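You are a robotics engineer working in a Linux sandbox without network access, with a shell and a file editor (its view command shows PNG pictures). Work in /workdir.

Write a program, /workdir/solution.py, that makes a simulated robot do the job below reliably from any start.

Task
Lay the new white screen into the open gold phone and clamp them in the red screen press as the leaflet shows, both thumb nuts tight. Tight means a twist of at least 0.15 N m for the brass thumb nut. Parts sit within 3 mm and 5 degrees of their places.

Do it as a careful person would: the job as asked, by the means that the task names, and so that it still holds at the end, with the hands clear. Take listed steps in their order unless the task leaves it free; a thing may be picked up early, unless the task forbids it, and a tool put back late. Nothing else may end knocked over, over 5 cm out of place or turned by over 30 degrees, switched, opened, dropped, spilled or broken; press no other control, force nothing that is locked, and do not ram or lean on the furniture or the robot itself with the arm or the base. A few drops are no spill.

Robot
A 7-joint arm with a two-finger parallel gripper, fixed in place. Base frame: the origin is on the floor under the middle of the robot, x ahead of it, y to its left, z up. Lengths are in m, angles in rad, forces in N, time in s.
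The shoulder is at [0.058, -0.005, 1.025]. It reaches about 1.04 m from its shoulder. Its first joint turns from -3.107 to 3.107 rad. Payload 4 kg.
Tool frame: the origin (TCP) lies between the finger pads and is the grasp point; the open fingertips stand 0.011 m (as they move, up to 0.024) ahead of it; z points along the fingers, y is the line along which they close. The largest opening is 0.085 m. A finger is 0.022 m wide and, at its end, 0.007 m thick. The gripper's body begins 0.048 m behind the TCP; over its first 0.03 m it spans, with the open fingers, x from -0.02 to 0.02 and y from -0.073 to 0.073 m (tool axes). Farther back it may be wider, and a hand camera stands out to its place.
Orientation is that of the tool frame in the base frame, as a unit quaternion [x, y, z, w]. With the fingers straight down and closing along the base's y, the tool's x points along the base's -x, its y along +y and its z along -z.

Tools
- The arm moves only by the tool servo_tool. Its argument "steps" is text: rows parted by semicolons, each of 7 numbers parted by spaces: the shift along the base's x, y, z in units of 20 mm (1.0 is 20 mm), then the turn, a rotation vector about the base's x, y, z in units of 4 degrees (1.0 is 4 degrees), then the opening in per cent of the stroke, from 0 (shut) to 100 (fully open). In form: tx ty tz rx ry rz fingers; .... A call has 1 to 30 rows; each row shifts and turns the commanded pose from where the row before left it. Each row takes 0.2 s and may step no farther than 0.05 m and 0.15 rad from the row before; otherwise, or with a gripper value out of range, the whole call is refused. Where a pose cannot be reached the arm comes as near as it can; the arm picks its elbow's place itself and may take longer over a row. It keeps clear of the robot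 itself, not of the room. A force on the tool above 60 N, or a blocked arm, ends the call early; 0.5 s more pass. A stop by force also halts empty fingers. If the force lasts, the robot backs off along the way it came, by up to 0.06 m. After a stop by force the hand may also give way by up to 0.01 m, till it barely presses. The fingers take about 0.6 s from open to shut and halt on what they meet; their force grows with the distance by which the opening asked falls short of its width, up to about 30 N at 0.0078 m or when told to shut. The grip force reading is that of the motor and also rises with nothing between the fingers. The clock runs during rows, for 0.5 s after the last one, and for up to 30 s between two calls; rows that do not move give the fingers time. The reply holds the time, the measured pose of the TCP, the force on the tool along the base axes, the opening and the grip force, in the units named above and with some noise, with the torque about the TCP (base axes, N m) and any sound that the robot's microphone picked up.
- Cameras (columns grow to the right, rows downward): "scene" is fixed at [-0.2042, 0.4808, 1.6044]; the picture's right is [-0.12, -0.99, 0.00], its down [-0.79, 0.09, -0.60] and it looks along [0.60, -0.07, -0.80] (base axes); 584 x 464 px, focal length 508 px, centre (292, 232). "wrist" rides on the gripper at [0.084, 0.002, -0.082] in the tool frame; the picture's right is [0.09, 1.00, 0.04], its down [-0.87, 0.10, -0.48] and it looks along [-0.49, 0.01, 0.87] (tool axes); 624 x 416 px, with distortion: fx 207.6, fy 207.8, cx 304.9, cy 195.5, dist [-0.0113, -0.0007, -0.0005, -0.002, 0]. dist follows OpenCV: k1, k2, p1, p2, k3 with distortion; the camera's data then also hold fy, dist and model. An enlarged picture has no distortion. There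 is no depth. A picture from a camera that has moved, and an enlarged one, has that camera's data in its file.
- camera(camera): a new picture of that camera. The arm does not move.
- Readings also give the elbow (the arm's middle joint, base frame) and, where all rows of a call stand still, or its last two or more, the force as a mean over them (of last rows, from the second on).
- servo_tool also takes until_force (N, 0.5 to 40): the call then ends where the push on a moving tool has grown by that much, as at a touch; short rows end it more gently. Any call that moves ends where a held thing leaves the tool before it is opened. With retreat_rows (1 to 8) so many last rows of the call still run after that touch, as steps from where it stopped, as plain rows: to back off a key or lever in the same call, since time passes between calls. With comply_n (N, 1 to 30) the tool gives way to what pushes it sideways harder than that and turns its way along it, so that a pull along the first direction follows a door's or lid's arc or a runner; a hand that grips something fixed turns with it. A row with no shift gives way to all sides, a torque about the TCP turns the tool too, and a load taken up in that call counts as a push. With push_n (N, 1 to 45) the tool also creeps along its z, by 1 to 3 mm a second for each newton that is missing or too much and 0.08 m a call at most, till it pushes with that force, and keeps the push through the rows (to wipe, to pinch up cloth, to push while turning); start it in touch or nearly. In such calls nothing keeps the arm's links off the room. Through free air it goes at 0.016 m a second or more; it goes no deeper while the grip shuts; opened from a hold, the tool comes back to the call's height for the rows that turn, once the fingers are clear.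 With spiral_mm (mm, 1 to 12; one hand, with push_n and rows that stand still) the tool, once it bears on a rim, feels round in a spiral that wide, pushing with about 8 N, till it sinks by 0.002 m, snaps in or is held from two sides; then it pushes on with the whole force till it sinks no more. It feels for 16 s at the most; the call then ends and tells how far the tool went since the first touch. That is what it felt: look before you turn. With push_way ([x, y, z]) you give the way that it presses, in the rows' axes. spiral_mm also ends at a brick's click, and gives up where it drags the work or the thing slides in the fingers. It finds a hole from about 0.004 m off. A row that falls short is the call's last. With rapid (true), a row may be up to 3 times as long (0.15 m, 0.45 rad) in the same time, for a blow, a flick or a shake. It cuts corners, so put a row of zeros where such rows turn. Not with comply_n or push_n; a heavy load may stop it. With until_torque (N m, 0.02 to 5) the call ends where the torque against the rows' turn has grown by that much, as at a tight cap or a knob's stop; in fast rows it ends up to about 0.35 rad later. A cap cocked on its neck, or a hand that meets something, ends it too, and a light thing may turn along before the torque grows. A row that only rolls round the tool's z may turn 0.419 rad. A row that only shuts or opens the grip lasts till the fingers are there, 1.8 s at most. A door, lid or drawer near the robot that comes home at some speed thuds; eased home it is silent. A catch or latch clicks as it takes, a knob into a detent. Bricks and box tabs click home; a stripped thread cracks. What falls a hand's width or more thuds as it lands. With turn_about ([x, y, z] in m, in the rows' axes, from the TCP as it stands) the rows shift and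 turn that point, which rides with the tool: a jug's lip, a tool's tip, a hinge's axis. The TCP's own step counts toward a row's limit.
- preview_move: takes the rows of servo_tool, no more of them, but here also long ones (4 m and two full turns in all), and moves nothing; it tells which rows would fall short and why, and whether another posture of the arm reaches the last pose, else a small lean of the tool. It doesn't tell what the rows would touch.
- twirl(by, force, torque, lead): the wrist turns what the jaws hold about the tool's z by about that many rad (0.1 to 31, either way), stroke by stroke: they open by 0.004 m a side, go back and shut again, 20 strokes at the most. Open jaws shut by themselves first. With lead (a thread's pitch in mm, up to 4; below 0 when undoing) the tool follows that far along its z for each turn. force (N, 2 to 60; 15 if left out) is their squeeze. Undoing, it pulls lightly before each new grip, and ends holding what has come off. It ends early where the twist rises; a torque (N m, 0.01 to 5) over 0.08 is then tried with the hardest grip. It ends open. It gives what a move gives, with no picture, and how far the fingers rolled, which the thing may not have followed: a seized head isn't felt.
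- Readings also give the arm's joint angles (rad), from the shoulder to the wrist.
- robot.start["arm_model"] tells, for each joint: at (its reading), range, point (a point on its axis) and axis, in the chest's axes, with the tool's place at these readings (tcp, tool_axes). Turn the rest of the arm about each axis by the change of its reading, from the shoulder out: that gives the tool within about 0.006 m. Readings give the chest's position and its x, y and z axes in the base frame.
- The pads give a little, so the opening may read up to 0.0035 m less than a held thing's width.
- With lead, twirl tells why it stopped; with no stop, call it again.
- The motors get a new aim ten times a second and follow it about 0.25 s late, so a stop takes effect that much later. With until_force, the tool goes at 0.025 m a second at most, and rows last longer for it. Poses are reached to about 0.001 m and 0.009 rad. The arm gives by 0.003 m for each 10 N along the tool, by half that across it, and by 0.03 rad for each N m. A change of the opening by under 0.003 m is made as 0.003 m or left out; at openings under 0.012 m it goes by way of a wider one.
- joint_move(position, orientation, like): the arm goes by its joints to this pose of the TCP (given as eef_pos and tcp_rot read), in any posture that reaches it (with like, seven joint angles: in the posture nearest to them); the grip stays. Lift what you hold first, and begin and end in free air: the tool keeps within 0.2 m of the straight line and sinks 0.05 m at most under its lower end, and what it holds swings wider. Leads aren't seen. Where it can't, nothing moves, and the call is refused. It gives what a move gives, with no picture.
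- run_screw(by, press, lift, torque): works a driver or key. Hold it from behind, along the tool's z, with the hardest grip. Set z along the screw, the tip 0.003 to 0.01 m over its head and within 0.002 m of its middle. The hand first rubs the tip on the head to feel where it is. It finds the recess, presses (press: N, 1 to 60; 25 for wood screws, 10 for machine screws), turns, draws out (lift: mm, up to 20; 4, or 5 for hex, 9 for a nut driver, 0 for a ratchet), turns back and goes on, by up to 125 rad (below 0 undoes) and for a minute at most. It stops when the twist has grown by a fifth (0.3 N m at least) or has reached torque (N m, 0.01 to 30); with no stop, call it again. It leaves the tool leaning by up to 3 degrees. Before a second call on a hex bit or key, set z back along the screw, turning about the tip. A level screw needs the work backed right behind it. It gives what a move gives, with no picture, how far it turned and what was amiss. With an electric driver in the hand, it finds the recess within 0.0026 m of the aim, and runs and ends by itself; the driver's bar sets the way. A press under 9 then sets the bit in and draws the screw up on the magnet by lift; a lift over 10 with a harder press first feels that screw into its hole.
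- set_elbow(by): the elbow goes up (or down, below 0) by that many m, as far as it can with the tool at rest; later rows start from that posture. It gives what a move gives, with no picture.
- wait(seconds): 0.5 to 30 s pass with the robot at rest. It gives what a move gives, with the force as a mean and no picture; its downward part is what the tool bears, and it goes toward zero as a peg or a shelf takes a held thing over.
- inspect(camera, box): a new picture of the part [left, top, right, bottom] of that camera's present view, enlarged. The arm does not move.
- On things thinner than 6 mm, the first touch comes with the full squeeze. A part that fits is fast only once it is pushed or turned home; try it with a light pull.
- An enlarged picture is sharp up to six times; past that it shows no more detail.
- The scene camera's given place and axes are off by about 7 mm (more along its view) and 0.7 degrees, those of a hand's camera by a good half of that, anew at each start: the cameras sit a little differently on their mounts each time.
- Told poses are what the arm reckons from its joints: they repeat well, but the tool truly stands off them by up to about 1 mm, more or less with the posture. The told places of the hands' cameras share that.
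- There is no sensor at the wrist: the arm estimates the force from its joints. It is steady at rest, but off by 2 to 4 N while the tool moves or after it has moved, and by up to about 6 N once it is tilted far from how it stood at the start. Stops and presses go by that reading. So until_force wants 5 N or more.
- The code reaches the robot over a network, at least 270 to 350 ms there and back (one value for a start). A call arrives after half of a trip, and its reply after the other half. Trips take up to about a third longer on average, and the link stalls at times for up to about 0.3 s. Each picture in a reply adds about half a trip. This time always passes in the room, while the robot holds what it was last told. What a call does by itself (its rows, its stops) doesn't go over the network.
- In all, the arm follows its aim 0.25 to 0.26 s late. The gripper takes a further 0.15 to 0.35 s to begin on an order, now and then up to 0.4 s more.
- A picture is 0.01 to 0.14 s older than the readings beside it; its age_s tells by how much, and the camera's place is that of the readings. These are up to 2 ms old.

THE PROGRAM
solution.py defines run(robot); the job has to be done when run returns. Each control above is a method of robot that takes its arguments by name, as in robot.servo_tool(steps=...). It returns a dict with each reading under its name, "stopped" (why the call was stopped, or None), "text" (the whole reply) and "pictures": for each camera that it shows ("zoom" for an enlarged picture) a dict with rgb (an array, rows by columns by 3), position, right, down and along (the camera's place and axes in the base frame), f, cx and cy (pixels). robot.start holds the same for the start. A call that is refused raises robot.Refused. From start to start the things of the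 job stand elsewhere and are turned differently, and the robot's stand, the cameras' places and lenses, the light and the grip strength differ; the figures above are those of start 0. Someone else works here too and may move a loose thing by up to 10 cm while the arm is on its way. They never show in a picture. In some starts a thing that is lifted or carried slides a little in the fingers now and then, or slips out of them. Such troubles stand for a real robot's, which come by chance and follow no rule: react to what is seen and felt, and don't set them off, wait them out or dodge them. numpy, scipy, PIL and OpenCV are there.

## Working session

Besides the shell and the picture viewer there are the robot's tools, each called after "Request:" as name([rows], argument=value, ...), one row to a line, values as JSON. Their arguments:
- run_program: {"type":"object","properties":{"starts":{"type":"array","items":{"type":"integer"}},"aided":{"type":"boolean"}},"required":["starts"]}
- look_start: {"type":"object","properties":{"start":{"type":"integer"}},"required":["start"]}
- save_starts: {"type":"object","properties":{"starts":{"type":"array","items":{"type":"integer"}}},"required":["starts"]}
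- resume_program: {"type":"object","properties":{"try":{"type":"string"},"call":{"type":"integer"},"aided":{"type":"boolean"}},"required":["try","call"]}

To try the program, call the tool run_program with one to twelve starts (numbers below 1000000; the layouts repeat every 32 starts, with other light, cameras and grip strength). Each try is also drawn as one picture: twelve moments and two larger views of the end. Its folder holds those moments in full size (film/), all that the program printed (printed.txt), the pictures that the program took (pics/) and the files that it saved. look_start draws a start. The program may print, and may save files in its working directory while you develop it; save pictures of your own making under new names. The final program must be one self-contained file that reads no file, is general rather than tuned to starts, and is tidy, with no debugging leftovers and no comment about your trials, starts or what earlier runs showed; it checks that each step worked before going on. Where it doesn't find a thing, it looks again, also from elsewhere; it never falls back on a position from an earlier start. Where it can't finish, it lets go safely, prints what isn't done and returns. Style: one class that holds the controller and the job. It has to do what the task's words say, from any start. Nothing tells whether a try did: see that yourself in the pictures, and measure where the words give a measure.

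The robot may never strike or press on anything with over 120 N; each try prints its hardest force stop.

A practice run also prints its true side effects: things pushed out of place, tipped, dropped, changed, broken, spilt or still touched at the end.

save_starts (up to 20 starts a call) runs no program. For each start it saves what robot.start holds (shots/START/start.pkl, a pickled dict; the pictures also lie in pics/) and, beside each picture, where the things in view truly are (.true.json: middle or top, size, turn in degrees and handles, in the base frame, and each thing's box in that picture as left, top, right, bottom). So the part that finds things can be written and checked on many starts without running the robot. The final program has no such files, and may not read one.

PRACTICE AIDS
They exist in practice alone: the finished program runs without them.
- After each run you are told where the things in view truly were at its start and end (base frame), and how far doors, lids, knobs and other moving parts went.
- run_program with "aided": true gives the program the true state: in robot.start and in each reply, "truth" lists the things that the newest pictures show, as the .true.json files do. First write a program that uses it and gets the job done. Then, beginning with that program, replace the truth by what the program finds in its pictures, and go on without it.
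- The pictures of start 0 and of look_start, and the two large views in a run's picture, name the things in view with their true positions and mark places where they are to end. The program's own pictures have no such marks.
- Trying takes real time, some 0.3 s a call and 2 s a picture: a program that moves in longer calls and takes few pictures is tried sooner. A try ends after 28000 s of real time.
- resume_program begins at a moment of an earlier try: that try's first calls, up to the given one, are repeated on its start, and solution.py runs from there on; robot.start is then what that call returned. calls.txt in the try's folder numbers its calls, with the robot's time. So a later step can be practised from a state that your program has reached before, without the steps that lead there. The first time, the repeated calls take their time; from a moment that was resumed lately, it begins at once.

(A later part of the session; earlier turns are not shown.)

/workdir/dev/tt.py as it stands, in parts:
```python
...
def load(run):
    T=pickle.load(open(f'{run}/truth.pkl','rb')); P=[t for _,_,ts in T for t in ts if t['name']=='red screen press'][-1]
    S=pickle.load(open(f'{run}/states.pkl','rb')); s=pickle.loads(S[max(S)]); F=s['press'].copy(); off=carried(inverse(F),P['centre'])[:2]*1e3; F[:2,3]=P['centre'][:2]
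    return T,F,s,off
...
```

```bash
cd /workdir; sed -n 421,840p dev/p4_job.py
```

```text
            if not any(item.part.kind == kind and self.credit(item) > least for item in self.loose):
                self.survey(kind, effort)
        for index, item in enumerate(self.loose):
            if item.part.kind == kind:
                return self.loose.pop(index)
        raise RuntimeError('it is nowhere to be seen')

    def measure(self, item, earlier=()):
        """Looks for a part near its last place. Earlier views help to tell which way it leans."""
        parts, middle, reach = guises(item.part.kind, self.scale), pose(*item.pose[:3, 3]), (0.025, 0.025)
        view, found = self.look_at(item.part, item.pose, 0.022), []
        for part in parts:
            found += [sighting([view], part, item.pose), *spot(view, part, middle, reach, attitudes(part), 2)]
        if max(each.share for each in found) < 0.88:
            for part, height in product(parts, (-0.016, -0.008, 0, 0.008, 0.016)):
                found += spot(view, part, middle @ pose(z=height), reach, attitudes(part, True), 1)
        found = [each for each in found if self.plausible(each)]
        return max(found, default=None, key=lambda each: each.share - 0.05 * tilt_of(each.pose) + sum(
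            fit([old], each.part.edges, each.pose, [0.002] * 6, 1.2 * MM)[1] for old in earlier)), view

    def measure_held(self):
        """Finds how the part lies in the fingers now. Tells whether it could be made out."""
        part, guess = self.held.part, self.tool @ self.held.pose
        view = self.look_at(part, guess, 0.012)
        best = sighting([view], part, guess, 2 * MM)
        if best.share < 0.85:
            closing = guess[:3, :3].T @ self.tool[:3, 1]
            swings = [[pose(lean=closing * swing * DEG)] for swing in range(-32, 33, 8)]
            best = max([best, *spot(view, part, guess, (0.025, 0.025), swings, 1)],
                       key=lambda each: each.share - np.dot((4, 0.3), deviation(part, each.pose, guess)))
        if best.share > 0.6:
            self.held.pose = inverse(self.tool) @ best.pose
        return best.share > 0.6

    # ------------------------------------------------------------------------------------ handling

    def set_fingers(self, opening):
        self.opening = opening
        self.follow([self.aim] * 2)

    def close_on(self, part):
        """Shuts the fingers on a part: gently on a hard one, and in one firm go on the foam."""
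        if part.kind != 'pad':
            self.set_fingers(part.size[1] + 1 * MM)
        self.set_fingers(part.size[1] - SQUEEZE.get(part.kind, 0.009))
        if self.reading['grip_force'] < 2 or self.reading['width'] > part.size[1] + 3 * MM:
            raise RuntimeError('the fingers missed it')

    def plan_grasp(self, item):
        """The tool pose that takes the part by its sides, above its underside and with its top in view."""
        part, costs, tools = item.part, [], []
        for yaw in np.arange(0, 360, 15 if part.kind == 'washer' else 30 if part.round else 180) * DEG:
            for swing in np.arange(-44, 45, 4) * DEG:
                aside = np.clip(swing / (10 * DEG), -1, 1) * 0.006
                depth = part.depth - (0.011 - abs(aside)) * abs(np.sin(swing))
                for shift in (0,) if part.round else (0, -0.009, 0.009):
                    costs.append(3 * abs(swing) + 0.5 * bool(swing) + 50 * abs(shift) + 30 * max(0, swing - 24 * DEG))
                    tools.append(item.pose @ pose(shift, 0, -depth, yaw) @ pose(lean=(0, swing, 0))
                                 @ pose(-aside, 0, fingertip(part.size[1])) @ FINGERS_DOWN)
        return tools[np.argmin(costs + self.hindrance(tools, part.size[1] + PLAY))]

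    def approach(self, kind, searches=2):
        """Finds a part of this kind and measures it from close above. If it is not there, it is sought anew."""
        item, views = self.last_known(kind), []
        for _ in range(5):
            self.opening = item.part.size[1] + 0.024
            self.travel(self.stand_off(self.plan_grasp(item), 0.022 if views else 0.06))
            seen, view = self.measure(item, views[-1:])
            if not seen:
                break
            distance, angle = deviation(item.part, seen.pose, item.pose)
            item, self.expected[kind] = seen, seen.pose
            if views and distance < 4 * MM and angle < 8 * DEG:
                return item
            views.append(view)
        self.not_there[kind].append(item.pose)
        self.forget(kind)
        if not searches:
            raise RuntimeError('it could not be measured')
        return self.approach(kind, searches - 1)

    def can_take(self, item):
        """Whether the part lies so that the fingers may get round it."""
        grasp = self.plan_grasp(item)
        leaning = item.part.kind != 'nut' and abs(grasp[2, 1]) > np.sin(22 * DEG)
        cramped = self.gaps([grasp], item.part.size[1] + PLAY).min() < -6 * MM
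        return self.on_stud(item) or not (leaning or cramped or self.times_tried(grasp))

    def prospect(self, item, shift):
        """A cost for where a part would lie flat after this shift: hard to take, blocked, or off the mat."""
        part = item.part
        foot = carried(item.pose, bounds(part.size))[:, 2].min()
        frame = pose(*item.pose[:2, 3] + shift[:2], foot + part.size[2], yaw_of(item.pose))
        tools = [frame @ pose(z=fingertip(part.size[1]) - 2 * MM, yaw=yaw * DEG) @ FINGERS_DOWN
                 for yaw in range(0, 360, 45 if part.round else 180)]
        cramped = np.mean([self.hindrance(tools, part.size[1] + play) for play in (PLAY, 3 * PLAY)], axis=0).min()
        body = carried(frame, filled(bounds(part.size), 6))
        blocked = np.any([gap_to(box, size, body) < margin for box, size, margin in self.obstacles()], axis=0).mean()
        beyond = abs(carried(inverse(self.bench @ MAT[0]), frame[:3, 3])) - np.array(MAT[1]) / 2 + 0.02
        return cramped + 40 * blocked + 300 * max(0, *beyond[:2])

    def shove(self, item):
        """Pushes a part by its side, or else drags it by its top, to where it is easier to take."""
        part, options, self.opening = item.part, [], 0.0

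        def best_tool(at):
            tools = [at @ pose(z=fingertip(0), yaw=yaw * DEG) @ FINGERS_DOWN for yaw in range(0, 360, 90)]
            return min(zip(self.hindrance(tools, 0), tools), key=lambda option: option[0])

        top_cost, top = best_tool(pose(*item.pose[:3, 3], yaw_of(item.pose)))
        for side in range(0, 360, 45 if part.round else 90):
            rim = item.pose @ pose(yaw=side * DEG) @ pose(part.size[int(side % 180 > 0)] / 2)
            beside = pose(*rim[:3, 3], yaw_of(rim)) @ pose(0.016, 0, -3 * MM)
            cost, tool = best_tool(beside)
            to_rim = -0.007 * beside[:3, 0]
            for veer in (0,) if part.round else (0, -40, 40):
                shift = -0.025 * (beside @ pose(yaw=veer * DEG))[:3, 0]
                prospect = self.prospect(item, shift)
                options.append((prospect + 2 * cost + 0.05 * abs(veer), self.push, tool, [to_rim, to_rim + shift]))
                options.append((prospect + 2 * top_cost + 4 + 20 * tilt_of(item.pose), self.stroke, top, [shift]))
        _, action, tool, shifts = min(options, key=lambda option: option[0])
        self.tried.append(tool)
        self.loose.append(item)
        try:
            self.travel(self.stand_off(tool, 0.02))
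        finally:
            self.loose.pop()
        action(tool, [pose(*shift) for shift in shifts])
        self.expected[part.kind] = pose(*0.6 * shifts[-1]) @ item.pose

    def push(self, tool, moves):
        """Lowers the fingertips beside a part and makes these moves, as far as nothing holds them back."""
        if self.feel(pose(z=-0.006) @ tool):
            self.rise(0.7 * MM)
        self.follow(self.way([move @ self.aim for move in moves], 3 * MM), until_force=2 * TOUCH)
        self.move(pose(*-0.3 * moves[0][:2, 3], 0.004) @ self.aim)
        self.rise(0.03)

    def stroke(self, tool, moves):
        """Sets the fingertips on a part and makes these moves under light pressure."""
        if not self.feel(pose(z=-0.008) @ tool):
            raise RuntimeError('the fingertips do not meet it')
        self.follow(self.way([move @ self.aim for move in moves], 3 * MM), push_n=8)
        self.rise(0.03)

    def pick(self, item):
        """Grips the part and lifts it a little."""
        part, grasp = item.part, self.plan_grasp(item)
        self.opening = part.size[1] + PLAY
        self.tried.append(grasp)
        self.move(self.stand_off(grasp, part.depth + 0.004))
        self.feel(grasp)
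        if not close_to(self.tool, grasp, 2.5 * MM + max(0, part.depth - part.size[2]) / 2):
            raise RuntimeError('the fingers do not get round it')
        self.close_on(part)
        if part.kind == 'pad':
            part = scaled('pad', self.scale, self.reading['width'] / part.size[1])
        home = self.homes.setdefault(len(self.laid), item.pose)
        self.held, self.tried = SimpleNamespace(part=part, pose=inverse(self.tool) @ item.pose, home=home), []
        self.rise(self.over_studs(part, item.pose) + 0.005 if self.on_stud(item) else 0.018)
        self.measure_held()

    def over_studs(self, part, frame):
        """How far a part has to be lifted from this pose to be above the studs."""
        return (self.studs()[0] - frame)[2, 3] + part.size[2]

    def release(self):
        """Opens the fingers and draws the hand back."""
        width = scaled(self.held.part.kind, self.scale).size[1] if self.held else self.reading['width']
        self.held = None
        self.set_fingers(width + 0.012)
        self.move(self.aim @ pose(z=-0.025), pace=0.01)

    def tool_for(self, place):
        """The tool pose that puts the held part at the place."""
        return place @ inverse(self.held.pose)

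    def bring(self, place, height):
        """Carries the part to that height over its place. Returns the place, turned as suits the arm."""
        places = alike(self.held.part, place)
        tools = [self.tool_for(each) for each in places]
        room = self.gaps([pose(z=height) @ tool for tool in tools], self.opening + 0.02).min(axis=0)
        costs = [self.strain(tool) + 0.2 * abs(self.bearing(tool)[3] - self.bearing(self.tool)[3]) for tool in tools]
        place = places[np.argmin(costs + np.maximum(0, 8 * MM - room) / MM)]
        self.travel(self.tool_for(pose(z=height) @ place))
        for _ in range(3):
            before = self.held.pose
            if not self.measure_held():
                raise RuntimeError('it cannot be made out in the fingers')
            self.held.pose = min(alike(self.held.part, self.held.pose), key=lambda each: np.linalg.norm(each - before))
            self.move(self.tool_for(pose(z=height) @ place))
            if deviation(self.held.part, self.held.pose, before)[0] < 0.7 * MM:
                break
        return place

    def rub(self, radius):
        """Circles with the part under light pressure, so that it slips off a rim or a chamfer."""
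        middle = pose(z=-1.5 * MM) @ self.aim
        self.follow([shift @ middle for shift in circle(radius)])

    def lower(self, place):
        """Lowers the part by touch to the place."""
        for radius in (0.9 * MM, 1.4 * MM, 2 * MM, None):
            self.feel(self.tool_for(pose(z=-0.003) @ place))
            if not radius or (self.tool @ self.held.pose - place)[2, 3] < 1.3 * MM:
                break
            self.rub(radius)

    def insert(self, place, entry):
        """Lowers the part from that height. If one end stays up, it tries again toward the other end."""
        for _ in range(4):
            self.move(self.tool_for(pose(z=entry) @ place), pace=0.01)
            self.lower(place)
            self.measure_held()
            lies = self.tool @ self.held.pose
            if carried(lies, bounds(self.held.part.size))[:, 2].max() < place[2, 3] + 2 * MM:
                return
            downhill = lies[:2, 2] / max(np.linalg.norm(lies[:2, 2]), 0.5 * DEG)
            place = pose(*0.7 * MM * downhill) @ place
        raise RuntimeError('it does not go down into its place')

    def put(self, x, z):
        """Lays the held part at this place on the press and lets go."""
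        part, place = self.held.part, self.on_press(x, z)
        on_stud, self.expected[part.kind] = part.round or part.kind == 'bar', place
        place = self.bring(place, self.over_studs(part, place) + 0.015 if on_stud else 0.027)
        place_on_press = inverse(self.press) @ place
        self.check_press(place)
        place = self.press @ place_on_press
        if on_stud:
            self.insert(pose(z=self.over_studs(part, place) - 0.005) @ place, 0.008)
            self.lower(place)
        else:
            # The fingertips stand out below the screen and come down on the phone's rim first.
            self.insert(pose(z=part.depth - 1 * MM) @ place if part.kind == 'screen' else place, 0.007)
        self.release()

    def turn_over(self, nut):
        """Sets an upturned nut on a free spot of the mat and turns it there: onto its edge, and then upright."""
        _, width, height = nut.part.size
        lift = pose(z=0.02)

        def grip(at, z, lean):
            held_by_corner = pose(0.0075, 0, fingertip(width) - 0.0035) @ FINGERS_DOWN
            return at @ pose(z=z, lean=(0, lean * DEG, 0)) @ held_by_corner

        grid = product(np.arange(-0.28, 0.29, 0.04), (-0.055, 0), (0,), np.arange(12) * 30 * DEG)
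        spots = [self.bench @ MAT[0] @ pose(*numbers) for numbers in grid]
        costs = sum(self.hindrance([grip(at, z, lean) for at in spots], opening) for z, lean, opening in
                    ((height, -55, width + 0.02), (height / 2, 0, 0.01), (width / 2, 35, width + 0.02)))
        at = spots[np.argmin(costs + [3 * apart(each, nut.pose) for each in spots])]
        self.pick(nut)
        self.expected['nut'] = at @ pose(z=height)
        self.lower(self.bring(at @ pose(z=height), 0.02))
        self.release()
        for z in (height / 2, width / 2):
            self.move(lift @ grip(at, z, -55))
            self.feel(grip(at, z, -55))
            self.close_on(nut.part)
            self.move(lift @ self.aim, lift @ grip(at, width / 2, 35))
            self.feel(grip(at, height, 35))
            self.release()

    def let_go(self):
        """Frees the hand after a failed step. What it holds goes back where it was found, or else straight down."""
        with suppress(RuntimeError, self.robot.Refused):
            if self.held:
                self.rise(0.01)
                self.travel(self.tool_for(pose(z=0.02) @ self.held.home))
        with suppress(RuntimeError, self.robot.Refused):
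            if self.held:
                self.feel(pose(z=(self.bench - self.aim)[2, 3]) @ self.aim)
        with suppress(RuntimeError, self.robot.Refused):
            self.release()

    # --------------------------------------------------------------------------------------- steps

    def lies_true(self, item, leeway=1.0):
        """Whether the part lies in the next place on the press."""
        place = self.on_press(*PLAN[len(self.laid)][1:])
        _, angle = deviation(item.part, item.pose, place)
        errors = apart(item.pose, place), abs(item.pose - place)[2, 3], angle
        return max(np.divide(errors, (1.8 * MM, 3 * MM, 3 * DEG))) < leeway and not item.part.upturned

    def look_again(self, kind):
        """Measures a part that has just been left in its place."""
        item, _ = self.measure(self.last_known(kind))
        if not item:
            raise RuntimeError('it is not in its place')
        self.expected[kind] = item.pose
        return item

    def bed_in(self, screen):
        """Slides the screen onto the phone's middle and circles with it, so that it sinks into the frame."""
        phone, self.opening = self.laid[-1].pose, 0.012
        lies = pose(*screen.pose[:3, 3], yaw_of(screen.pose))
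        wanted = pose(*phone[:2, 3], lies[2, 3], yaw_of(lies) + wrapped(yaw_of(phone) - yaw_of(lies), np.pi))
        tools = [twin @ pose(z=fingertip(self.opening)) @ FINGERS_DOWN for twin in alike(screen.part, lies)]
        tool = max(tools, key=lambda each: each[:3, 0] @ self.tool[:3, 0])
        self.move(pose(z=0.01) @ tool)
        self.stroke(tool, [shift @ wanted @ inverse(lies) for shift in [pose(), *circle(1 * MM)]])

    def check_stack(self):
        """Makes sure that the part laid last has not been knocked out of its place."""
        turn = yaw_of(inverse(self.press) @ self.tool @ self.held.pose)
        self.travel(self.tool_for(self.on_press(0, PLAN[len(self.laid)][2]) @ pose(0, -0.08, 0.02, turn)))
        top = self.laid.pop()
        seen, _ = self.measure(top)
        if not seen or not self.lies_true(seen):
            self.expected[top.part.kind] = (seen or top).pose
            raise RuntimeError(f'the {top.part.name} under it has to be looked at again')
        self.laid.append(seen)

    def made_ready(self, item):
        """Frees a part or turns it over until it lies so that it can be taken."""
        for _ in range(5):
            if not self.can_take(item):
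                self.shove(item)
            elif item.part.upturned:
                self.turn_over(item)
            else:
                break
            item = self.approach(item.part.kind)
        if item.part.upturned:
            raise RuntimeError('it lies upside down')
        return item

    def lay_next(self):
        """Fetches the next part, lays it in its place and checks how it lies."""
        kind, x, z = PLAN[len(self.laid)]
        item, leeway = self.approach(kind), 2.5 if kind == 'screen' else 1.0
        if not self.lies_true(item, leeway):
            self.pick(self.made_ready(item))
            if self.stack_in_doubt and self.laid and not item.part.round:
                self.check_stack()
            self.put(x, z)
            item = self.look_again(kind)
        if kind == 'screen' and self.lies_true(item, leeway):
            self.bed_in(item)
            item = self.look_again(kind)
        if not self.lies_true(item):
            raise RuntimeError('it does not lie true')
        self.laid.append(item)
        del self.expected[kind]
        self.stack_in_doubt = False

    def gap_under(self, nut):
        """How far a nut still stands above its washer."""
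        return (nut.pose - self.on_press(0, NUT_SEAT))[2, 3]

    def turn_nut(self, nut, angle):
        """Screws a nut on by that angle at the most. Tells whether it came tight."""
        part = nut.part
        stud = min(self.studs(), key=lambda each: apart(each, nut.pose))
        height = (nut.pose - stud)[2, 3] - part.depth + fingertip(part.size[1])
        grasp = stud @ pose(z=height, yaw=150 * DEG) @ FINGERS_DOWN
        self.opening = part.size[1] + 0.014
        self.travel(grasp @ pose(z=-0.025))
        self.check_press(stud)
        self.move(grasp, pace=0.01)
        reply = self.robot.twirl(by=float(angle), force=15, torque=TWIST, lead=PITCH)
        self.note(reply)
        self.release()
        expected = pose(z=-reply['fingers rolled'] / (2 * np.pi) * PITCH * MM) @ nut.pose
        seen = sighting([self.look_at(part, expected, 0.012)], part, expected)
        if seen.share < 0.6 or apart(seen.pose, stud) > 4 * MM:
            raise RuntimeError('a nut cannot be made out on its stud')
        nut.pose = seen.pose
        if not reply['stopped']:
            return False
        slipping = re.search(r'at about ([\d.]+) N m', reply['stopped'])
        if 'torque asked for' not in reply['stopped'] and not (slipping and float(slipping[1]) >= LEAST_TWIST):
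            raise RuntimeError(reply['stopped'])
        if self.gap_under(nut) > 2.5 * MM:
            raise RuntimeError('a nut jams above its washer')
        return True

    def tighten(self):
        """Runs both nuts down and then tightens them in turn, so that the bar stays level."""
        nuts = self.laid[-2:]
        for nut in nuts[::-1] * 5:
            turns = (self.gap_under(nut) / MM - 0.8) / PITCH
            if turns > 0.5:
                self.turn_nut(nut, min(2 * np.pi * turns, 16))
        tight_in_a_row = 0
        for nut in nuts * 8:
            tight_in_a_row = tight_in_a_row + 1 if self.turn_nut(nut, np.pi) else 0
            if tight_in_a_row == 3:
                self.tight = True
                return
        raise RuntimeError('they do not come tight')

    def steps_left(self):
        """What is still to do, in words and as a method."""
        steps = [('measuring the screen press', self.measure_press)] * (not self.press_known)
        for kind, x, _ in PLAN[len(self.laid):]:
            side = '' if not x else 'left ' if x < 0 else 'right '
            steps.append((f"laying the {side}{SHAPES[kind]['name']}", self.lay_next))
        return steps + [('tightening the thumb nuts', self.tighten)] * (not self.tight)

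    def run(self):
        failed = []
        while self.steps_left() and failed.count(self.steps_left()[0][0]) < TRIES:
            words, step = self.steps_left()[0]
            try:
                step()
            except (RuntimeError, ValueError, cv2.error, self.robot.Refused) as trouble:
                print(f'Trouble in {words}: {trouble}.')
                failed.append(words)
                self.stack_in_doubt |= bool(self.laid) and apart(self.tool, self.press) < 0.14
                self.let_go()
        with suppress(RuntimeError, self.robot.Refused):
            self.rise(0.1)
        left = ', '.join(words for words, _ in self.steps_left())
        print(f'Not done: {left}.' if left else 'Done: all parts are in the press and both nuts are tight.')


def run(robot):
    Job(robot).run()
```

Request:
resume_program(try="037_start19", call=710, aided=true)

```text
start 19: the program ran to its end; ended at 1897 s after 68 calls; force stops 0; side effects: none; picture: runs/038_start19/film.png
truly, at the start (base frame, m): green silicone mould middle [0.309, 0.433, 0.769], turned 51.0 degrees; open gold phone middle [0.619, 0.203, 0.768], turned 50.0 degrees; new white screen middle [0.177, 0.534, 0.766], turned -142.0 degrees; blue foam pad middle [0.547, 0.236, 0.768], turned -131.0 degrees; silver pressure plate middle [0.242, 0.485, 0.767], turned -133.0 degrees; yellow cross bar middle [0.397, 0.283, 0.768], turned 139.0 degrees; white washer middle [0.691, 0.182, 0.767], turned -56.0 degrees; white washer middle [0.722, 0.156, 0.767], turned 132.0 degrees; brass thumb nut middle [0.547, 0.109, 0.76], turned 32.0 degrees; brass thumb nut middle [0.7, 0.264, 0.76], turned -159.0 degrees; long black board middle [0.429, 0.338, 0.758], turned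 -39.0 degrees; red screen press middle [0.448, 0.361, 0.797], turned -39.0 degrees; leaflet middle [0.52, 0.508, 0.885], turned -39.0 degrees; water bottle cap middle [0.848, 0.188, 0.919], turned 13.0 degrees
truly, at the end (base frame, m): green silicone mould middle [0.447, 0.361, 0.778], turned -38.0 degrees; open gold phone middle [0.447, 0.362, 0.783], turned -38.0 degrees; blue foam pad middle [0.447, 0.36, 0.792], turned 141.0 degrees; silver pressure plate middle [0.448, 0.361, 0.799], turned 141.0 degrees; yellow cross bar middle [0.448, 0.361, 0.806], turned 141.0 degrees; white washer middle [0.379, 0.416, 0.813], turned -58.0 degrees; white washer middle [0.517, 0.306, 0.813], turned 91.0 degrees; brass thumb nut middle [0.549, 0.106, 0.76], turned 33.0 degrees; brass thumb nut middle [0.302, 0.368, 0.765], turned 90.0 degrees; long black board middle [0.429, 0.338, 0.758], turned -38.0 degrees; red screen press middle [0.447, 0.361, 0.797], turned -38.0 degrees; white phone middle [0.275, 0.69, 0.756], turned 51.0 degrees; leaflet middle [0.52, 0.508, 0.885], turned -39.0 degrees; warming plate switch middle [0.406, 0.768, 0.789], turned to -14.0 degrees (shut -14.0, open 14.0); warming plate dial middle [0.359, 0.797, 0.789], turned to 53.3 degrees (shut 0.0, open 180.0); charger lead plug middle [0.256, 0.815, 0.755], turned 105.0 degrees
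truly, parts that move: warming plate switch turns from -14 (shut) to 14 (open) degrees: -14 at the start, -14 to -14 on the way, -14 at the end; warming plate dial turns from 0 (shut) to 180 (open) degrees: 53.3 at the start, 53.3 to 53.3 on the way, 53.3 at the end
Trouble in laying the left thumb nut: row 1 steps farther than a row can; nothing moved.
Trouble in laying the left thumb nut: the arm does not reach there.
Trouble in laying the left thumb nut: the arm does not reach there.
Trouble in laying the left thumb nut: the arm does not reach there.
Trouble in laying the left thumb nut: the arm does not reach there.
Trouble in laying the left thumb nut: the arm does not reach there.
Trouble in laying the left thumb nut: the arm does not reach there.
Trouble in laying the left thumb nut: the arm does not reach there.
Trouble in laying the left thumb nut: the arm does not reach there.
Trouble in laying the left thumb nut: the arm does not reach there.
Trouble in laying the left thumb nut: the arm does not reach there.
Trouble in laying the left thumb nut: the arm does not reach there.
Trouble in laying the left thumb nut: the arm does not reach there.
Trouble in laying the left thumb nut: the arm does not reach there.
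Trouble in laying the left thumb nut: the arm does not reach there.
Trouble in laying the left thumb nut: the arm does not reach there.
Trouble in laying the left thumb nut: the arm does not reach there.
Trouble in laying the left thumb nut: the arm does not reach there.
Trouble in laying the left thumb nut: the arm does not reach there.
Trouble in laying the left thumb nut: the arm does not reach there.
Not done: laying the left thumb nut, laying the right thumb nut, tightening the thumb nuts.
```

```bash
cd /workdir; cut -c1-260 runs/038_start19/dbg.txt | head -50; cat dev/lg.sh dev/brief.sh dev/off.py
```

```text
[710] -- lay_next nut
      .711 set_elbow {'by': 0.07600184941081975} t1803.7 p[261.4 416.3 787.2] F[-0.5, 0.2, 2.1] M[0.13, -0.05, -0.03] w19.9 g0.0 j7 [1.686, 1.044, 0.634, 1.372, 3.021, -1.241, -2.616]
[711]    > out of reach, approached as far as the arm can: row 1 | None
      .712 servo_tool  t1811.2 p[262.2 415.9 799. ] F[1.4, -0.2, 2.3] M[0.26, 0.2, -0.14] w85.1 g0.0 j7 [1.824, 1.136, 0.953, 1.372, 2.772, -1.319, 1.792]
      .713 servo_tool  t1814.5 p[260.2 415.8 802.2] F[1.4, 0.4, 3.0] M[0.2, 0.2, -0.03] w85.1 g0.0 j7 [1.676, 1.012, 0.606, 1.365, 3.063, -1.271, 3.061]
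[713] FAIL move Traceback (most recent call last):
  File "solution.py", line 1354, in f
    try: o=orig(j,*a,**k)
           ~~~~^^^^^^^^^^
  File "solution.py", line 585, in move
    if not self.follow(self.way(stops, pace) + [stops[-1]] * 4):
           ~~~~~~~~~~~^^^^^^^^^^^^^^^^^^^^^^^^^^^^^^^^^^^^^^^^^
  File "solution.py", line 547, in follow
    self.note(self.robot.servo_tool(steps='; '.join(rows), **options))
              ~~~~~~~~~~~~~~~~~~~~~^^^^^^^^^^^^^^^^^^^^^^^^^^^^^^^^^^
  File "solution.py", line 1342, in f
    o=getattr(s.r,n)(**k); _N[0]+=1
           ~~~~~~~~~~~~^^
Refused: row 1 steps farther than a row can; nothing moved

[713] -- let_go 
      .714 servo_tool  t1816.1 p[260.2 416.7 803. ] F[1.6, 0.4, 3.2] M[0.22, 0.24, -0.04] w85.1 g0.1 j7 [1.676, 1.012, 0.606, 1.363, 3.061, -1.272, 3.06]
      .715 servo_tool  t1818.4 p[254.4 428.1 823.8] F[0.9, -0.7, 1.0] M[0.24, 0.07, 0.02] w85.1 g0.1 j7 [1.681, 0.995, 0.607, 1.311, 3.068, -1.34, 3.054]
[715] -- lay_next nut
      .716 servo_tool  t1820.9 p[212.8 439.2 895.2] F[1.1, 1.1, 2.1] M[-0.03, 0.21, -0.21] w85.1 g0.2 j7 [1.861, 0.625, 0.682, 1.681, 3.037, -0.963, 2.95]
[716] FAIL move the arm does not reach there
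[716] -- let_go 
      .717 servo_tool  t1822.2 p[213.  439.2 895. ] F[1.1, 1.1, 2.2] M[-0.04, 0.24, -0.18] w85.1 g0.1 j7 [1.861, 0.627, 0.682, 1.679, 3.037, -0.965, 2.95]
      .718 servo_tool  t1829.0 p[206.9 441.8 909.9] F[1.8, 1.0, 1.3] M[-0.03, 0.17, -0.18] w85.1 g0.0 j7 [1.967, 0.658, 0.859, 1.653, 2.918, -1.035, -1.136]
      .719 servo_tool  t1830.1 p[207.3 441.8 910.7] F[1.6, 1.0, 0.5] M[-0.13, 0.13, -0.14] w85.1 g0.2 j7 [1.979, 0.66, 0.876, 1.658, 2.911, -1.028, -1.171]
[719] FAIL move the arm does not reach there
[719] -- lay_next nut
      .720 servo_tool  t1831.3 p[207.1 441.6 910.9] F[1.7, 0.8, 0.6] M[-0.1, 0.13, -0.08] w85.1 g0.0 j7 [1.979, 0.663, 0.88, 1.655, 2.908, -1.035, -1.182]
[720] FAIL move the arm does not reach there
[720] -- let_go 
      .721 servo_tool  t1832.6 p[207.1 441.7 910.9] F[1.6, 0.9, 0.5] M[-0.12, 0.13, -0.08] w85.1 g0.0 j7 [1.979, 0.663, 0.88, 1.655, 2.908, -1.035, -1.182]
      .722 servo_tool  t1833.7 p[207.1 441.7 910.9] F[1.7, 0.8, 0.5] M[-0.09, 0.14, -0.07] w85.1 g0.0 j7 [1.979, 0.663, 0.88, 1.655, 2.908, -1.035, -1.182]
[722] FAIL move the arm does not reach there
[722] -- lay_next nut
      .723 servo_tool  t1835.0 p[207.1 441.7 910.9] F[1.7, 0.9, 0.6] M[-0.08, 0.13, -0.1] w85.1 g0.0 j7 [1.979, 0.663, 0.88, 1.655, 2.908, -1.035, -1.182]
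[723] FAIL move the arm does not reach there
[723] -- let_go 
      .724 servo_tool  t1836.2 p[207.1 441.7 910.9] F[1.7, 0.8, 0.5] M[-0.09, 0.15, -0.08] w85.1 g0.1 j7 [1.979, 0.663, 0.88, 1.655, 2.908, -1.035, -1.182]
      .725 servo_tool  t1837.3 p[207.1 441.7 910.9] F[1.7, 0.9, 0.6] M[-0.1, 0.13, -0.09] w85.1 g0.1 j7 [1.979, 0.663, 0.88, 1.655, 2.908, -1.035, -1.182]
[725] FAIL move the arm does not reach there
[725] -- lay_next nut
#!/bin/bash
# lg.sh RUN FROM TO [raw]
awk -v a=$2 -v b=$3 -v raw=$4 '{ if (match($0,/^\[[0-9]+\]/)) n=substr($0,2,RLENGTH-2)+0; else if (match($0,/^      \.[0-9]+/)) {n=substr($0,8,RLENGTH-7)+0; if(!raw) next}; if(n>=a&&n<=b) print }' /workdir/runs/$1/dbg.txt | sed -e 's/; the commanded pose.*//; s/servo_tool//; s/ M\[[^]]*\]//; s/ j7.*//; s/  */ /g' | grep -v 'check_press\|-- let_go' | cut -c1-170
#!/bin/bash
# brief.sh RUN : last measure before each action, failures, shoves
awk '/^\[[0-9]+\] measure /{m=$0; c++; next} /DROP|FAIL|] push|stroke|turn_over|survey|END|Trace|Error|MOVED|heard|sound/{if(m)print m" x"c; m="";c=0; if($0!~/slipped/||!d)print; d=($0~/DROP/)||(d&&$0!~/slipped/); next} /measure_held|-- /{if(m)print m" x"c; m="";c=0}' /workdir/runs/$1/dbg.txt | sed -e 's/; the commanded pose.*//; s/  */ /g; s/\[ /[/g; s/\([0-9]\)\.[0-9]\? *\([] ]\)/\1\2/g; s/measure //; s/survey (None,)/S/' | grep -v "> " | cut -c1-110 | paste -sd' ' | sed 's/ \(\[[0-9]*\] DROP\)/\n\1/g'
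import sys; sys.path.insert(0,'/workdir/dev')
from util import *
exec(compile(open('/workdir/dev/p4_job.py').read(),'p4','exec'))
import time
def job(run,n):
    j=Job.__new__(Job); vars(j).update(dict(blocks=[],expected={},tried=[])); vars(j).update(pickle.loads(pickle.load(open(f'runs/{run}/states.pkl','rb'))[n]))
    b=j.bearing(j.aim); j.reading={'eef_pos':j.aim[:3,3],'tcp_rot':Rotation.from_matrix(j.aim[:3,:3]).as_quat(),'joint angles':[0]*6+[b[3]-j.azimuth(j.aim)],'width':j.opening}
    return j
def rel(j,F):
    L=inverse(j.press)@F; l=lean_of(L[:3,2]); return np.r_[L[:3,3]*1e3,l[:2]/DEG,yaw_of(pose(lean=-l)@L)/DEG].round().astype(int)
def views(run):
    out={}
    for d in pickle.load(open(f'runs/{run}/views.pkl','rb')): out[d['n']]=SimpleNamespace(**d)
    return out
def fl(v): v.rgb=v.rgb.astype(np.float32); return v
```

```bash
cd /workdir; grep -E '^ +\.(6[4-9][0-9]|70[0-9]|71[0-9]) ' runs/037_start19/dbg.txt | sed -e 's/ F\[.*j7//; s/servo_tool//; s/  */ /g' | cut -c1-130 | awk 'NR%2==0'; cat dev/jt.py; python3 - <<'E'
import pickle,numpy as np
np.set_printoptions(suppress=True,precision=3)
s=pickle.load(open('/workdir/shots/36/start.pkl','rb'))
print(s['arm_model']); print([k for k in s])
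E
```

```text
 .641 t1652.8 p[240.2 423.6 785. ] [0.539, 1.04, -1.1, 1.778, 1.077, 1.054, 0.014]
 .644 t1658.1 p[240.2 422.2 804.8] [0.543, 0.997, -1.107, 1.766, 1.026, 1.08, -0.082]
 .646 t1662.0 p[239.7 422.3 829.5] [0.531, 0.956, -1.138, 1.745, 0.977, 1.121, -0.051]
 .649 t1670.2 p[240.9 421.2 807.1] [0.531, 0.997, -1.114, 1.759, 1.011, 1.084, -0.051]
 .652 {'until_force': 6.0} t1678.6 p[240.7 421.2 784.7] [0.511, 1.089, -1.171, 1.778, 1.127, 1.117, 0.393]
 .654 t1681.9 p[241.2 421.3 785. ] [0.515, 1.086, -1.169, 1.782, 1.133, 1.117, 0.393]
 .657 t1688.5 p[240.3 422.1 804. ] [0.588, 0.932, -0.991, 1.761, 0.929, 1.002, -0.538]
 .659 t1692.5 p[240.1 421.6 829.3] [0.565, 0.899, -1.037, 1.742, 0.89, 1.056, -0.51]
 .662 t1701.0 p[239.6 422. 807.9] [0.522, 1.023, -1.159, 1.761, 1.051, 1.124, 0.084]
 .665 {'until_force': 6.0} t1708.8 p[239.9 421.8 785. ] [0.532, 1.052, -1.121, 1.782, 1.094, 1.072, 0.058]
 .667 t1712.0 p[239.8 421.7 785. ] [0.532, 1.052, -1.121, 1.784, 1.094, 1.072, 0.056]
 .670 t1717.5 p[239.8 422.4 804.3] [0.539, 1.005, -1.117, 1.761, 1.03, 1.091, -0.084]
 .672 t1721.3 p[239.6 422.4 828.7] [0.525, 0.967, -1.148, 1.742, 0.981, 1.129, -0.052]
 .675 t1728.8 p[240.5 421.4 806.5] [0.508, 1.049, -1.192, 1.763, 1.079, 1.147, 0.239]
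 .678 {'until_force': 6.0} t1736.3 p[241.1 421.3 784.9] [0.52, 1.077, -1.154, 1.775, 1.114, 1.108, 0.213]
 .680 t1739.7 p[241.4 421.2 785.1] [0.517, 1.079, -1.157, 1.773, 1.11, 1.108, 0.22]
 .683 t1744.3 p[241.1 420.9 809.4] [0.513, 1.016, -1.154, 1.761, 1.037, 1.11, 0.014]
 .685 t1748.2 p[241.2 421.4 834. ] [0.503, 0.977, -1.183, 1.74, 0.986, 1.15, 0.045]
 .688 t1756.1 p[240.4 421.2 806.5] [0.517, 1.037, -1.175, 1.761, 1.065, 1.136, 0.131]
 .691 {'until_force': 6.0} t1764.1 p[240.2 421.3 784.5] [0.525, 1.065, -1.136, 1.782, 1.108, 1.087, 0.103]
 .693 t1767.7 p[240.2 421.4 784.6] [0.525, 1.065, -1.136, 1.782, 1.108, 1.087, 0.103]
 .696 t1773.6 p[239.7 422.3 804.3] [0.569, 0.949, -1.028, 1.765, 0.956, 1.019, -0.552]
 .699 {'until_force': 6.0} t1779.6 p[239.9 421.4 784.5] [0.583, 0.976, -0.991, 1.778, 0.988, 0.977, -0.572]
 .701 t1782.8 p[239.6 421.6 784.9] [0.592, 0.969, -0.986, 1.782, 0.991, 0.976, -0.581]
 .703 t1789.0 p[244.1 411.2 800.7] [-0.175, 1.388, -1.157, 2.227, 2.082, 0.194, -0.461]
 .705 t1793.7 p[243.7 411.2 780.7] [-0.176, 1.454, -1.143, 2.215, 2.124, 0.225, -0.438]
 .707 t1800.5 p[232.6 438.6 805.1] [1.785, 1.168, 0.904, 1.201, 2.768, -1.503, -2.194]
 .709 {'until_force': 6.0} t1805.8 p[233.2 438.2 783.1] [1.787, 1.199, 0.897, 1.211, 2.749, -1.464, -2.192]
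 .711 t1809.7 p[228.2 451.4 803.5] [1.782, 1.189, 0.908, 1.145, 2.756, -1.534, -2.204]
 .713 {'until_force': 6.0} t1817.0 p[244.4 410.6 789.6] [0.654, 0.916, 0.127, 2.25, 1.368, -1.061, -0.002]
 .715 t1820.0 p[244.4 410.6 789.6] [0.654, 0.916, 0.127, 2.25, 1.368, -1.061, -0.002]
 .717 {'until_force': 6.0} t1828.5 p[233.4 438.7 782.9] [1.801, 1.227, 0.96, 1.203, 2.695, -1.492, -2.159]
 .719 t1831.8 p[233.4 438.7 782.9] [1.803, 1.227, 0.96, 1.203, 2.695, -1.492, -2.159]
import re,glob,sys,numpy as np
np.set_printoptions(precision=1,linewidth=200,suppress=True)
for f in sorted(glob.glob(f'runs/{sys.argv[1]}/dbg.txt')):
    J=np.array([eval(l.split(' j7 ')[1]) for l in open(f) if ' j7 [' in l])
    print(f[5:-8],'j3',J[::max(1,len(J)//16),2],'max|j|',abs(J).max(0))
{'at': [2.18376, -0.76864, 1.40883, 1.60099, 0.76027, 1.65998, 2.39005], 'range': [[-3.05433, 3.05433], [-2.19911, 2.19911], [-3.05433, 3.05433], [0.03491, 2.53073], [-3.05433, 3.05433], [-2.04204, 2.04204], [-3.05433, 3.05433]], 'point': [[0.06, 0.0, -0.1284], [0.0644, 0.0031, 0.0], [0.1537, -0.1129, 0.1512], [0.2344, -0.2294, 0.3068], [0.3828, -0.0847, 0.3301], [0.4598, -0.0126, 0.3396], [0.4598, -0.0123, 0.1722]], 'axis': [[0.0, 0.0, 1.0], [-0.818, -0.5753, 0.0], [-0.3999, 0.5686, -0.7189], [-0.54, 0.4875, 0.6861], [-0.7282, -0.6794, -0.0904], [-0.6822, 0.7312, -0.0003], [-0.0012, -0.0007, 1.0]], 'slides': [False, False, False, False, False, False, False], 'tcp': [0.46, -0.0122, 0.0301], 'tool_axes': [[-1.0, 0.0009, -0.0012], [0.0009, 1.0, 0.0007], [0.0012, 0.0007, -1.0]]}
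['stopped', 'text', 'clock', 'eef_pos', 'tcp_rot', 'wrist_force', 'moment', 'width', 'grip_force', 'joint angles', 'elbow', 'chest position', 'chest axes', 'pictures', 'arm_model']
```

```bash
cd /workdir; sed -n '705,714p' runs/037_start19/calls.txt | cut -c1-150; head -3 runs/038_start19/calls.txt | cut -c1-200; sed -n '709,713p' runs/038_start19/calls.txt | cut -c1-150; grep -E '^ +\.(70[5-9]|71[0-3]) ' runs/037_start19/dbg.txt | cut -c1-220; python3 - <<'E'
import pickle,glob,numpy as np
for f in sorted(glob.glob('/workdir/shots/*/start.pkl'),key=lambda f:int(f.split('/')[-2])):
    s=pickle.load(open(f,'rb')); print(f.split('/')[-2],s['eef_pos'],s['joint angles'])
E
python3 dev/jt.py '03[3-7]*'
```

```text
705 1792.0 s servo_tool
706 1793.7 s servo_tool
707 1795.3 s servo_tool
708 1800.5 s servo_tool
709 1804.2 s servo_tool
710 1805.8 s servo_tool
711 1807.4 s servo_tool
712 1809.7 s servo_tool
713 1814.1 s servo_tool
714 1817.0 s servo_tool
1 0.2 s camera
2 6.3 s servo_tool
3 6.6 s inspect
709 1800.2 s servo_tool
710 1801.4 s servo_tool
711 1801.7 s camera
712 1803.7 s set_elbow
713 1811.2 s servo_tool
      .705 servo_tool  t1793.7 p[243.7 411.2 780.7] F[-0.6, -0.6, -0.6] M[-0.1, 0.0, -0.14] w30.1 g0.0 j7 [-0.176, 1.454, -1.143, 2.215, 2.124, 0.225, -0.438]
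      .706 servo_tool  t1795.3 p[243.9 411.2 780.7] F[-0.3, -0.9, -0.9] M[-0.04, 0.01, -0.14] w27.6 g34.6 j7 [-0.176, 1.456, -1.145, 2.215, 2.126, 0.227, -0.438]
      .707 servo_tool  t1800.5 p[232.6 438.6 805.1] F[-0.3, 0.1, 2.2] M[0.27, -0.03, 0.08] w27.6 g33.8 j7 [1.785, 1.168, 0.904, 1.201, 2.768, -1.503, -2.194]
      .708 servo_tool {'until_force': 6.0} t1804.2 p[233.2 438.3 783.1] F[0.2, -0.2, 3.5] M[0.38, -0.01, 0.07] w27.6 g33.8 j7 [1.78, 1.206, 0.895, 1.196, 2.751, -1.48, -2.201]
      .709 servo_tool {'until_force': 6.0} t1805.8 p[233.2 438.2 783.1] F[0.1, -0.6, 3.3] M[0.41, 0.02, 0.11] w27.6 g34.3 j7 [1.787, 1.199, 0.897, 1.211, 2.749, -1.464, -2.192]
      .710 servo_tool  t1807.4 p[233.2 438.2 783.1] F[0.0, -0.7, 2.8] M[0.46, 0.0, 0.1] w38.8 g0.0 j7 [1.787, 1.199, 0.897, 1.211, 2.749, -1.464, -2.192]
      .711 servo_tool  t1809.7 p[228.2 451.4 803.5] F[0.7, -0.3, 2.1] M[0.27, 0.04, 0.01] w38.8 g0.1 j7 [1.782, 1.189, 0.908, 1.145, 2.756, -1.534, -2.204]
      .712 servo_tool  t1814.1 p[245.1 411.1 809.4] F[0.4, -0.6, -0.7] M[-0.12, 0.04, -0.19] w38.8 g0.1 j7 [0.661, 0.855, 0.136, 2.257, 1.403, -1.054, -0.063]
      .713 servo_tool {'until_force': 6.0} t1817.0 p[244.4 410.6 789.6] F[0.6, 0.0, 0.0] M[-0.16, 0.18, -0.08] w38.8 g0.1 j7 [0.654, 0.916, 0.127, 2.25, 1.368, -1.061, -0.002]
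0 [0.542, 0.0432, 1.0066] [-0.44, 0.614, -0.934, 1.386, 0.49, 1.384, 2.648]
1 [0.4957, 0.0784, 1.0186] [-0.515, 0.604, -1.176, 1.499, 0.559, 1.414, 2.452]
2 [0.0248, 0.4325, 1.0867] [1.66, 0.29, 0.016, 1.382, -0.005, 1.468, 1.497]
3 [0.4789, -0.0803, 1.0871] [0.204, 0.29, 0.553, 1.417, -0.152, 1.477, -2.796]
4 [0.4469, 0.1072, 1.1183] [-0.525, 0.456, -1.283, 1.363, 0.436, 1.634, 2.443]
5 [0.4554, 0.0622, 1.0847] [-0.595, 0.391, -1.101, 1.466, 0.347, 1.496, 2.639]
6 [0.3772, 0.2559, 1.0207] [0.473, 0.278, -0.265, 1.627, 0.077, 1.246, 2.388]
7 [0.5404, 0.0587, 1.0155] [-0.408, 0.611, -0.944, 1.365, 0.489, 1.408, 2.618]
8 [0.4474, 0.0236, 1.1059] [-0.822, 0.524, -1.471, 1.442, 0.522, 1.632, 2.545]
9 [0.4522, 0.0829, 1.1087] [-0.567, 0.417, -1.19, 1.395, 0.384, 1.583, 2.555]
10 [0.2798, 0.3521, 1.0956] [0.956, 0.248, -0.073, 1.414, 0.017, 1.482, 2.115]
11 [0.4593, 0.0151, 1.0266] [-0.731, 0.454, -1.131, 1.618, 0.421, 1.34, 2.683]
12 [0.0123, 0.3759, 1.0807] [1.662, 0.164, -0.037, 1.566, 0.005, 1.412, 1.442]
13 [0.2565, 0.3817, 1.017] [1.094, 0.316, 0.005, 1.573, -0.002, 1.253, 2.053]
14 [0.3499, 0.2506, 1.1004] [0.543, 0.176, -0.206, 1.492, 0.037, 1.477, 2.393]
15 [0.0246, 0.3759, 1.0602] [1.632, 0.171, -0.035, 1.623, 0.005, 1.347, 1.475]
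16 [0.1428, 0.4496, 1.017] [1.353, 0.38, -0.049, 1.478, 0.019, 1.283, 1.738]
17 [0.1622, 0.4306, 1.066] [1.272, 0.321, -0.089, 1.405, 0.03, 1.415, 1.78]
18 [0.4428, 0.3145, 1.0643] [0.63, 0.452, -0.094, 1.216, 0.042, 1.475, 2.423]
19 [0.4154, 0.1978, 1.0397] [0.023, 0.314, -0.653, 1.574, 0.195, 1.319, 2.442]
20 [0.2559, 0.3815, 1.0777] [1.059, 0.284, -0.047, 1.419, 0.014, 1.44, 2.035]
21 [0.4307, -0.0076, 1.098] [2.086, -0.627, 1.384, 1.569, 0.62, 1.681, 2.473]
22 [0.4489, 0.0961, 1.0631] [-0.529, 0.428, -1.147, 1.522, 0.391, 1.445, 2.508]
23 [0.3417, 0.3078, 1.0548] [0.843, 0.264, 0.023, 1.52, -0.005, 1.358, 2.32]
24 [0.1967, 0.3755, 0.9978] [1.204, 0.265, -0.017, 1.709, 0.005, 1.166, 1.918]
25 [0.2785, 0.3655, 1.0917] [1.025, 0.272, -0.005, 1.391, 0.0, 1.478, 2.112]
26 [0.2048, 0.4111, 1.0701] [1.208, 0.304, -0.03, 1.417, 0.01, 1.422, 1.901]
27 [0.3907, 0.2427, 1.11] [0.552, 0.234, -0.106, 1.386, 0.024, 1.522, 2.487]
28 [0.16, 0.4309, 1.0448] [1.272, 0.332, -0.094, 1.461, 0.031, 1.349, 1.773]
29 [0.4058, 0.1585, 1.0232] [-0.202, 0.295, -0.819, 1.689, 0.225, 1.255, 2.477]
30 [0.1888, 0.326, 1.1066] [1.192, 0.089, 0.0, 1.571, 0.0, 1.482, 1.948]
31 [0.4601, 0.0094, 1.0322] [-0.817, 0.838, -1.71, 1.602, 0.831, 1.653, 2.269]
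36 [0.4599, -0.0122, 1.0549] [2.183, -0.768, 1.408, 1.6, 0.761, 1.66, 2.389]
41 [0.435, 0.1492, 1.0891] [-0.374, 0.41, -1.129, 1.445, 0.368, 1.518, 2.4]
48 [0.1883, 0.4227, 1.0149] [1.271, 0.346, -0.003, 1.538, 0.002, 1.258, 1.868]
49 [-0.0387, 0.459, 1.0227] [1.641, 0.414, -0.211, 1.421, 0.087, 1.314, 1.285]
68 [0.4339, 0.1523, 1.1085] [-0.056, 0.265, -0.597, 1.398, 0.148, 1.524, 2.609]
73 [0.4628, -0.0182, 1.0478] [2.166, -0.745, 1.459, 1.611, 0.742, 1.616, 2.435]
80 [0.1022, 0.3617, 1.0809] [1.45, 0.129, 0.0, 1.606, 0.0, 1.407, 1.689]
81 [0.4258, 0.1741, 1.0586] [-0.005, 0.288, -0.597, 1.532, 0.162, 1.372, 2.538]
033_start14 j3 [ 0.4  0.4 -0.2 -0.2  0.5  0.2 -0.3 -0.3  0.2 -0.2 -0.2  0.3 -0.   0.   0.1 -0.1 -0. ] max|j| [1.1 1.2 0.8 1.8 0.7 1.4 1.6]
033_start4 j3 [-0.5 -0.1 -0.7 -0.3 -0.3 -0.7 -1.  -0.7 -0.3 -0.3 -0.3 -0.2 -0.5 -0.4 -0.4 -0.7 -0.4 -0.4] max|j| [0.9 1.3 1.1 2.  0.9 1.8 1.6]
034_start14 j3 [0.2 0.2 0.2 0.1 0.1 0.1 0.1 0.1 0.1 0.1 0.1 0.1 0.1 0.1 0.1 0.1] max|j| [0.2 1.  0.2 1.1 0.1 1.3 0.4]
035_start15 j3 [0.1 0.1 0.1 0.1 0.1 0.1 0.1 0.1 0.1 0.1 0.1 0.1 0.1 0.1 0.1 0.1 0.1] max|j| [0.5 0.9 0.2 1.4 0.1 1.1 0.4]
036_start18 j3 [ 0.4  0.3  0.1  0.1 -0.2 -0.2 -0.2 -0.5 -0.5 -0.5 -0.5 -0.5 -0.5 -0.5 -0.1 -0.1 -0.1] max|j| [1.7 1.  0.8 1.9 0.9 1.4 1.6]
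036_start19 j3 [-0.2 -0.2  0.1  0.3 -0.9 -0.9 -0.9 -0.7 -0.9 -1.1 -0.8 -0.3 -0.4 -0.2 -0.1 -0.2 -0.2] max|j| [1.6 1.4 1.5 2.3 1.5 2.1 2.4]
037_start19 j3 [-1.1 -1.2 -1.1 -1.2 -1.2 -1.   1.   1.   1.5  1.7  1.9  1.7  1.8  1.8  1.6  0.8  1.7] max|j| [1.9 1.7 2.4 2.4 2.8 2.  3.1]
```

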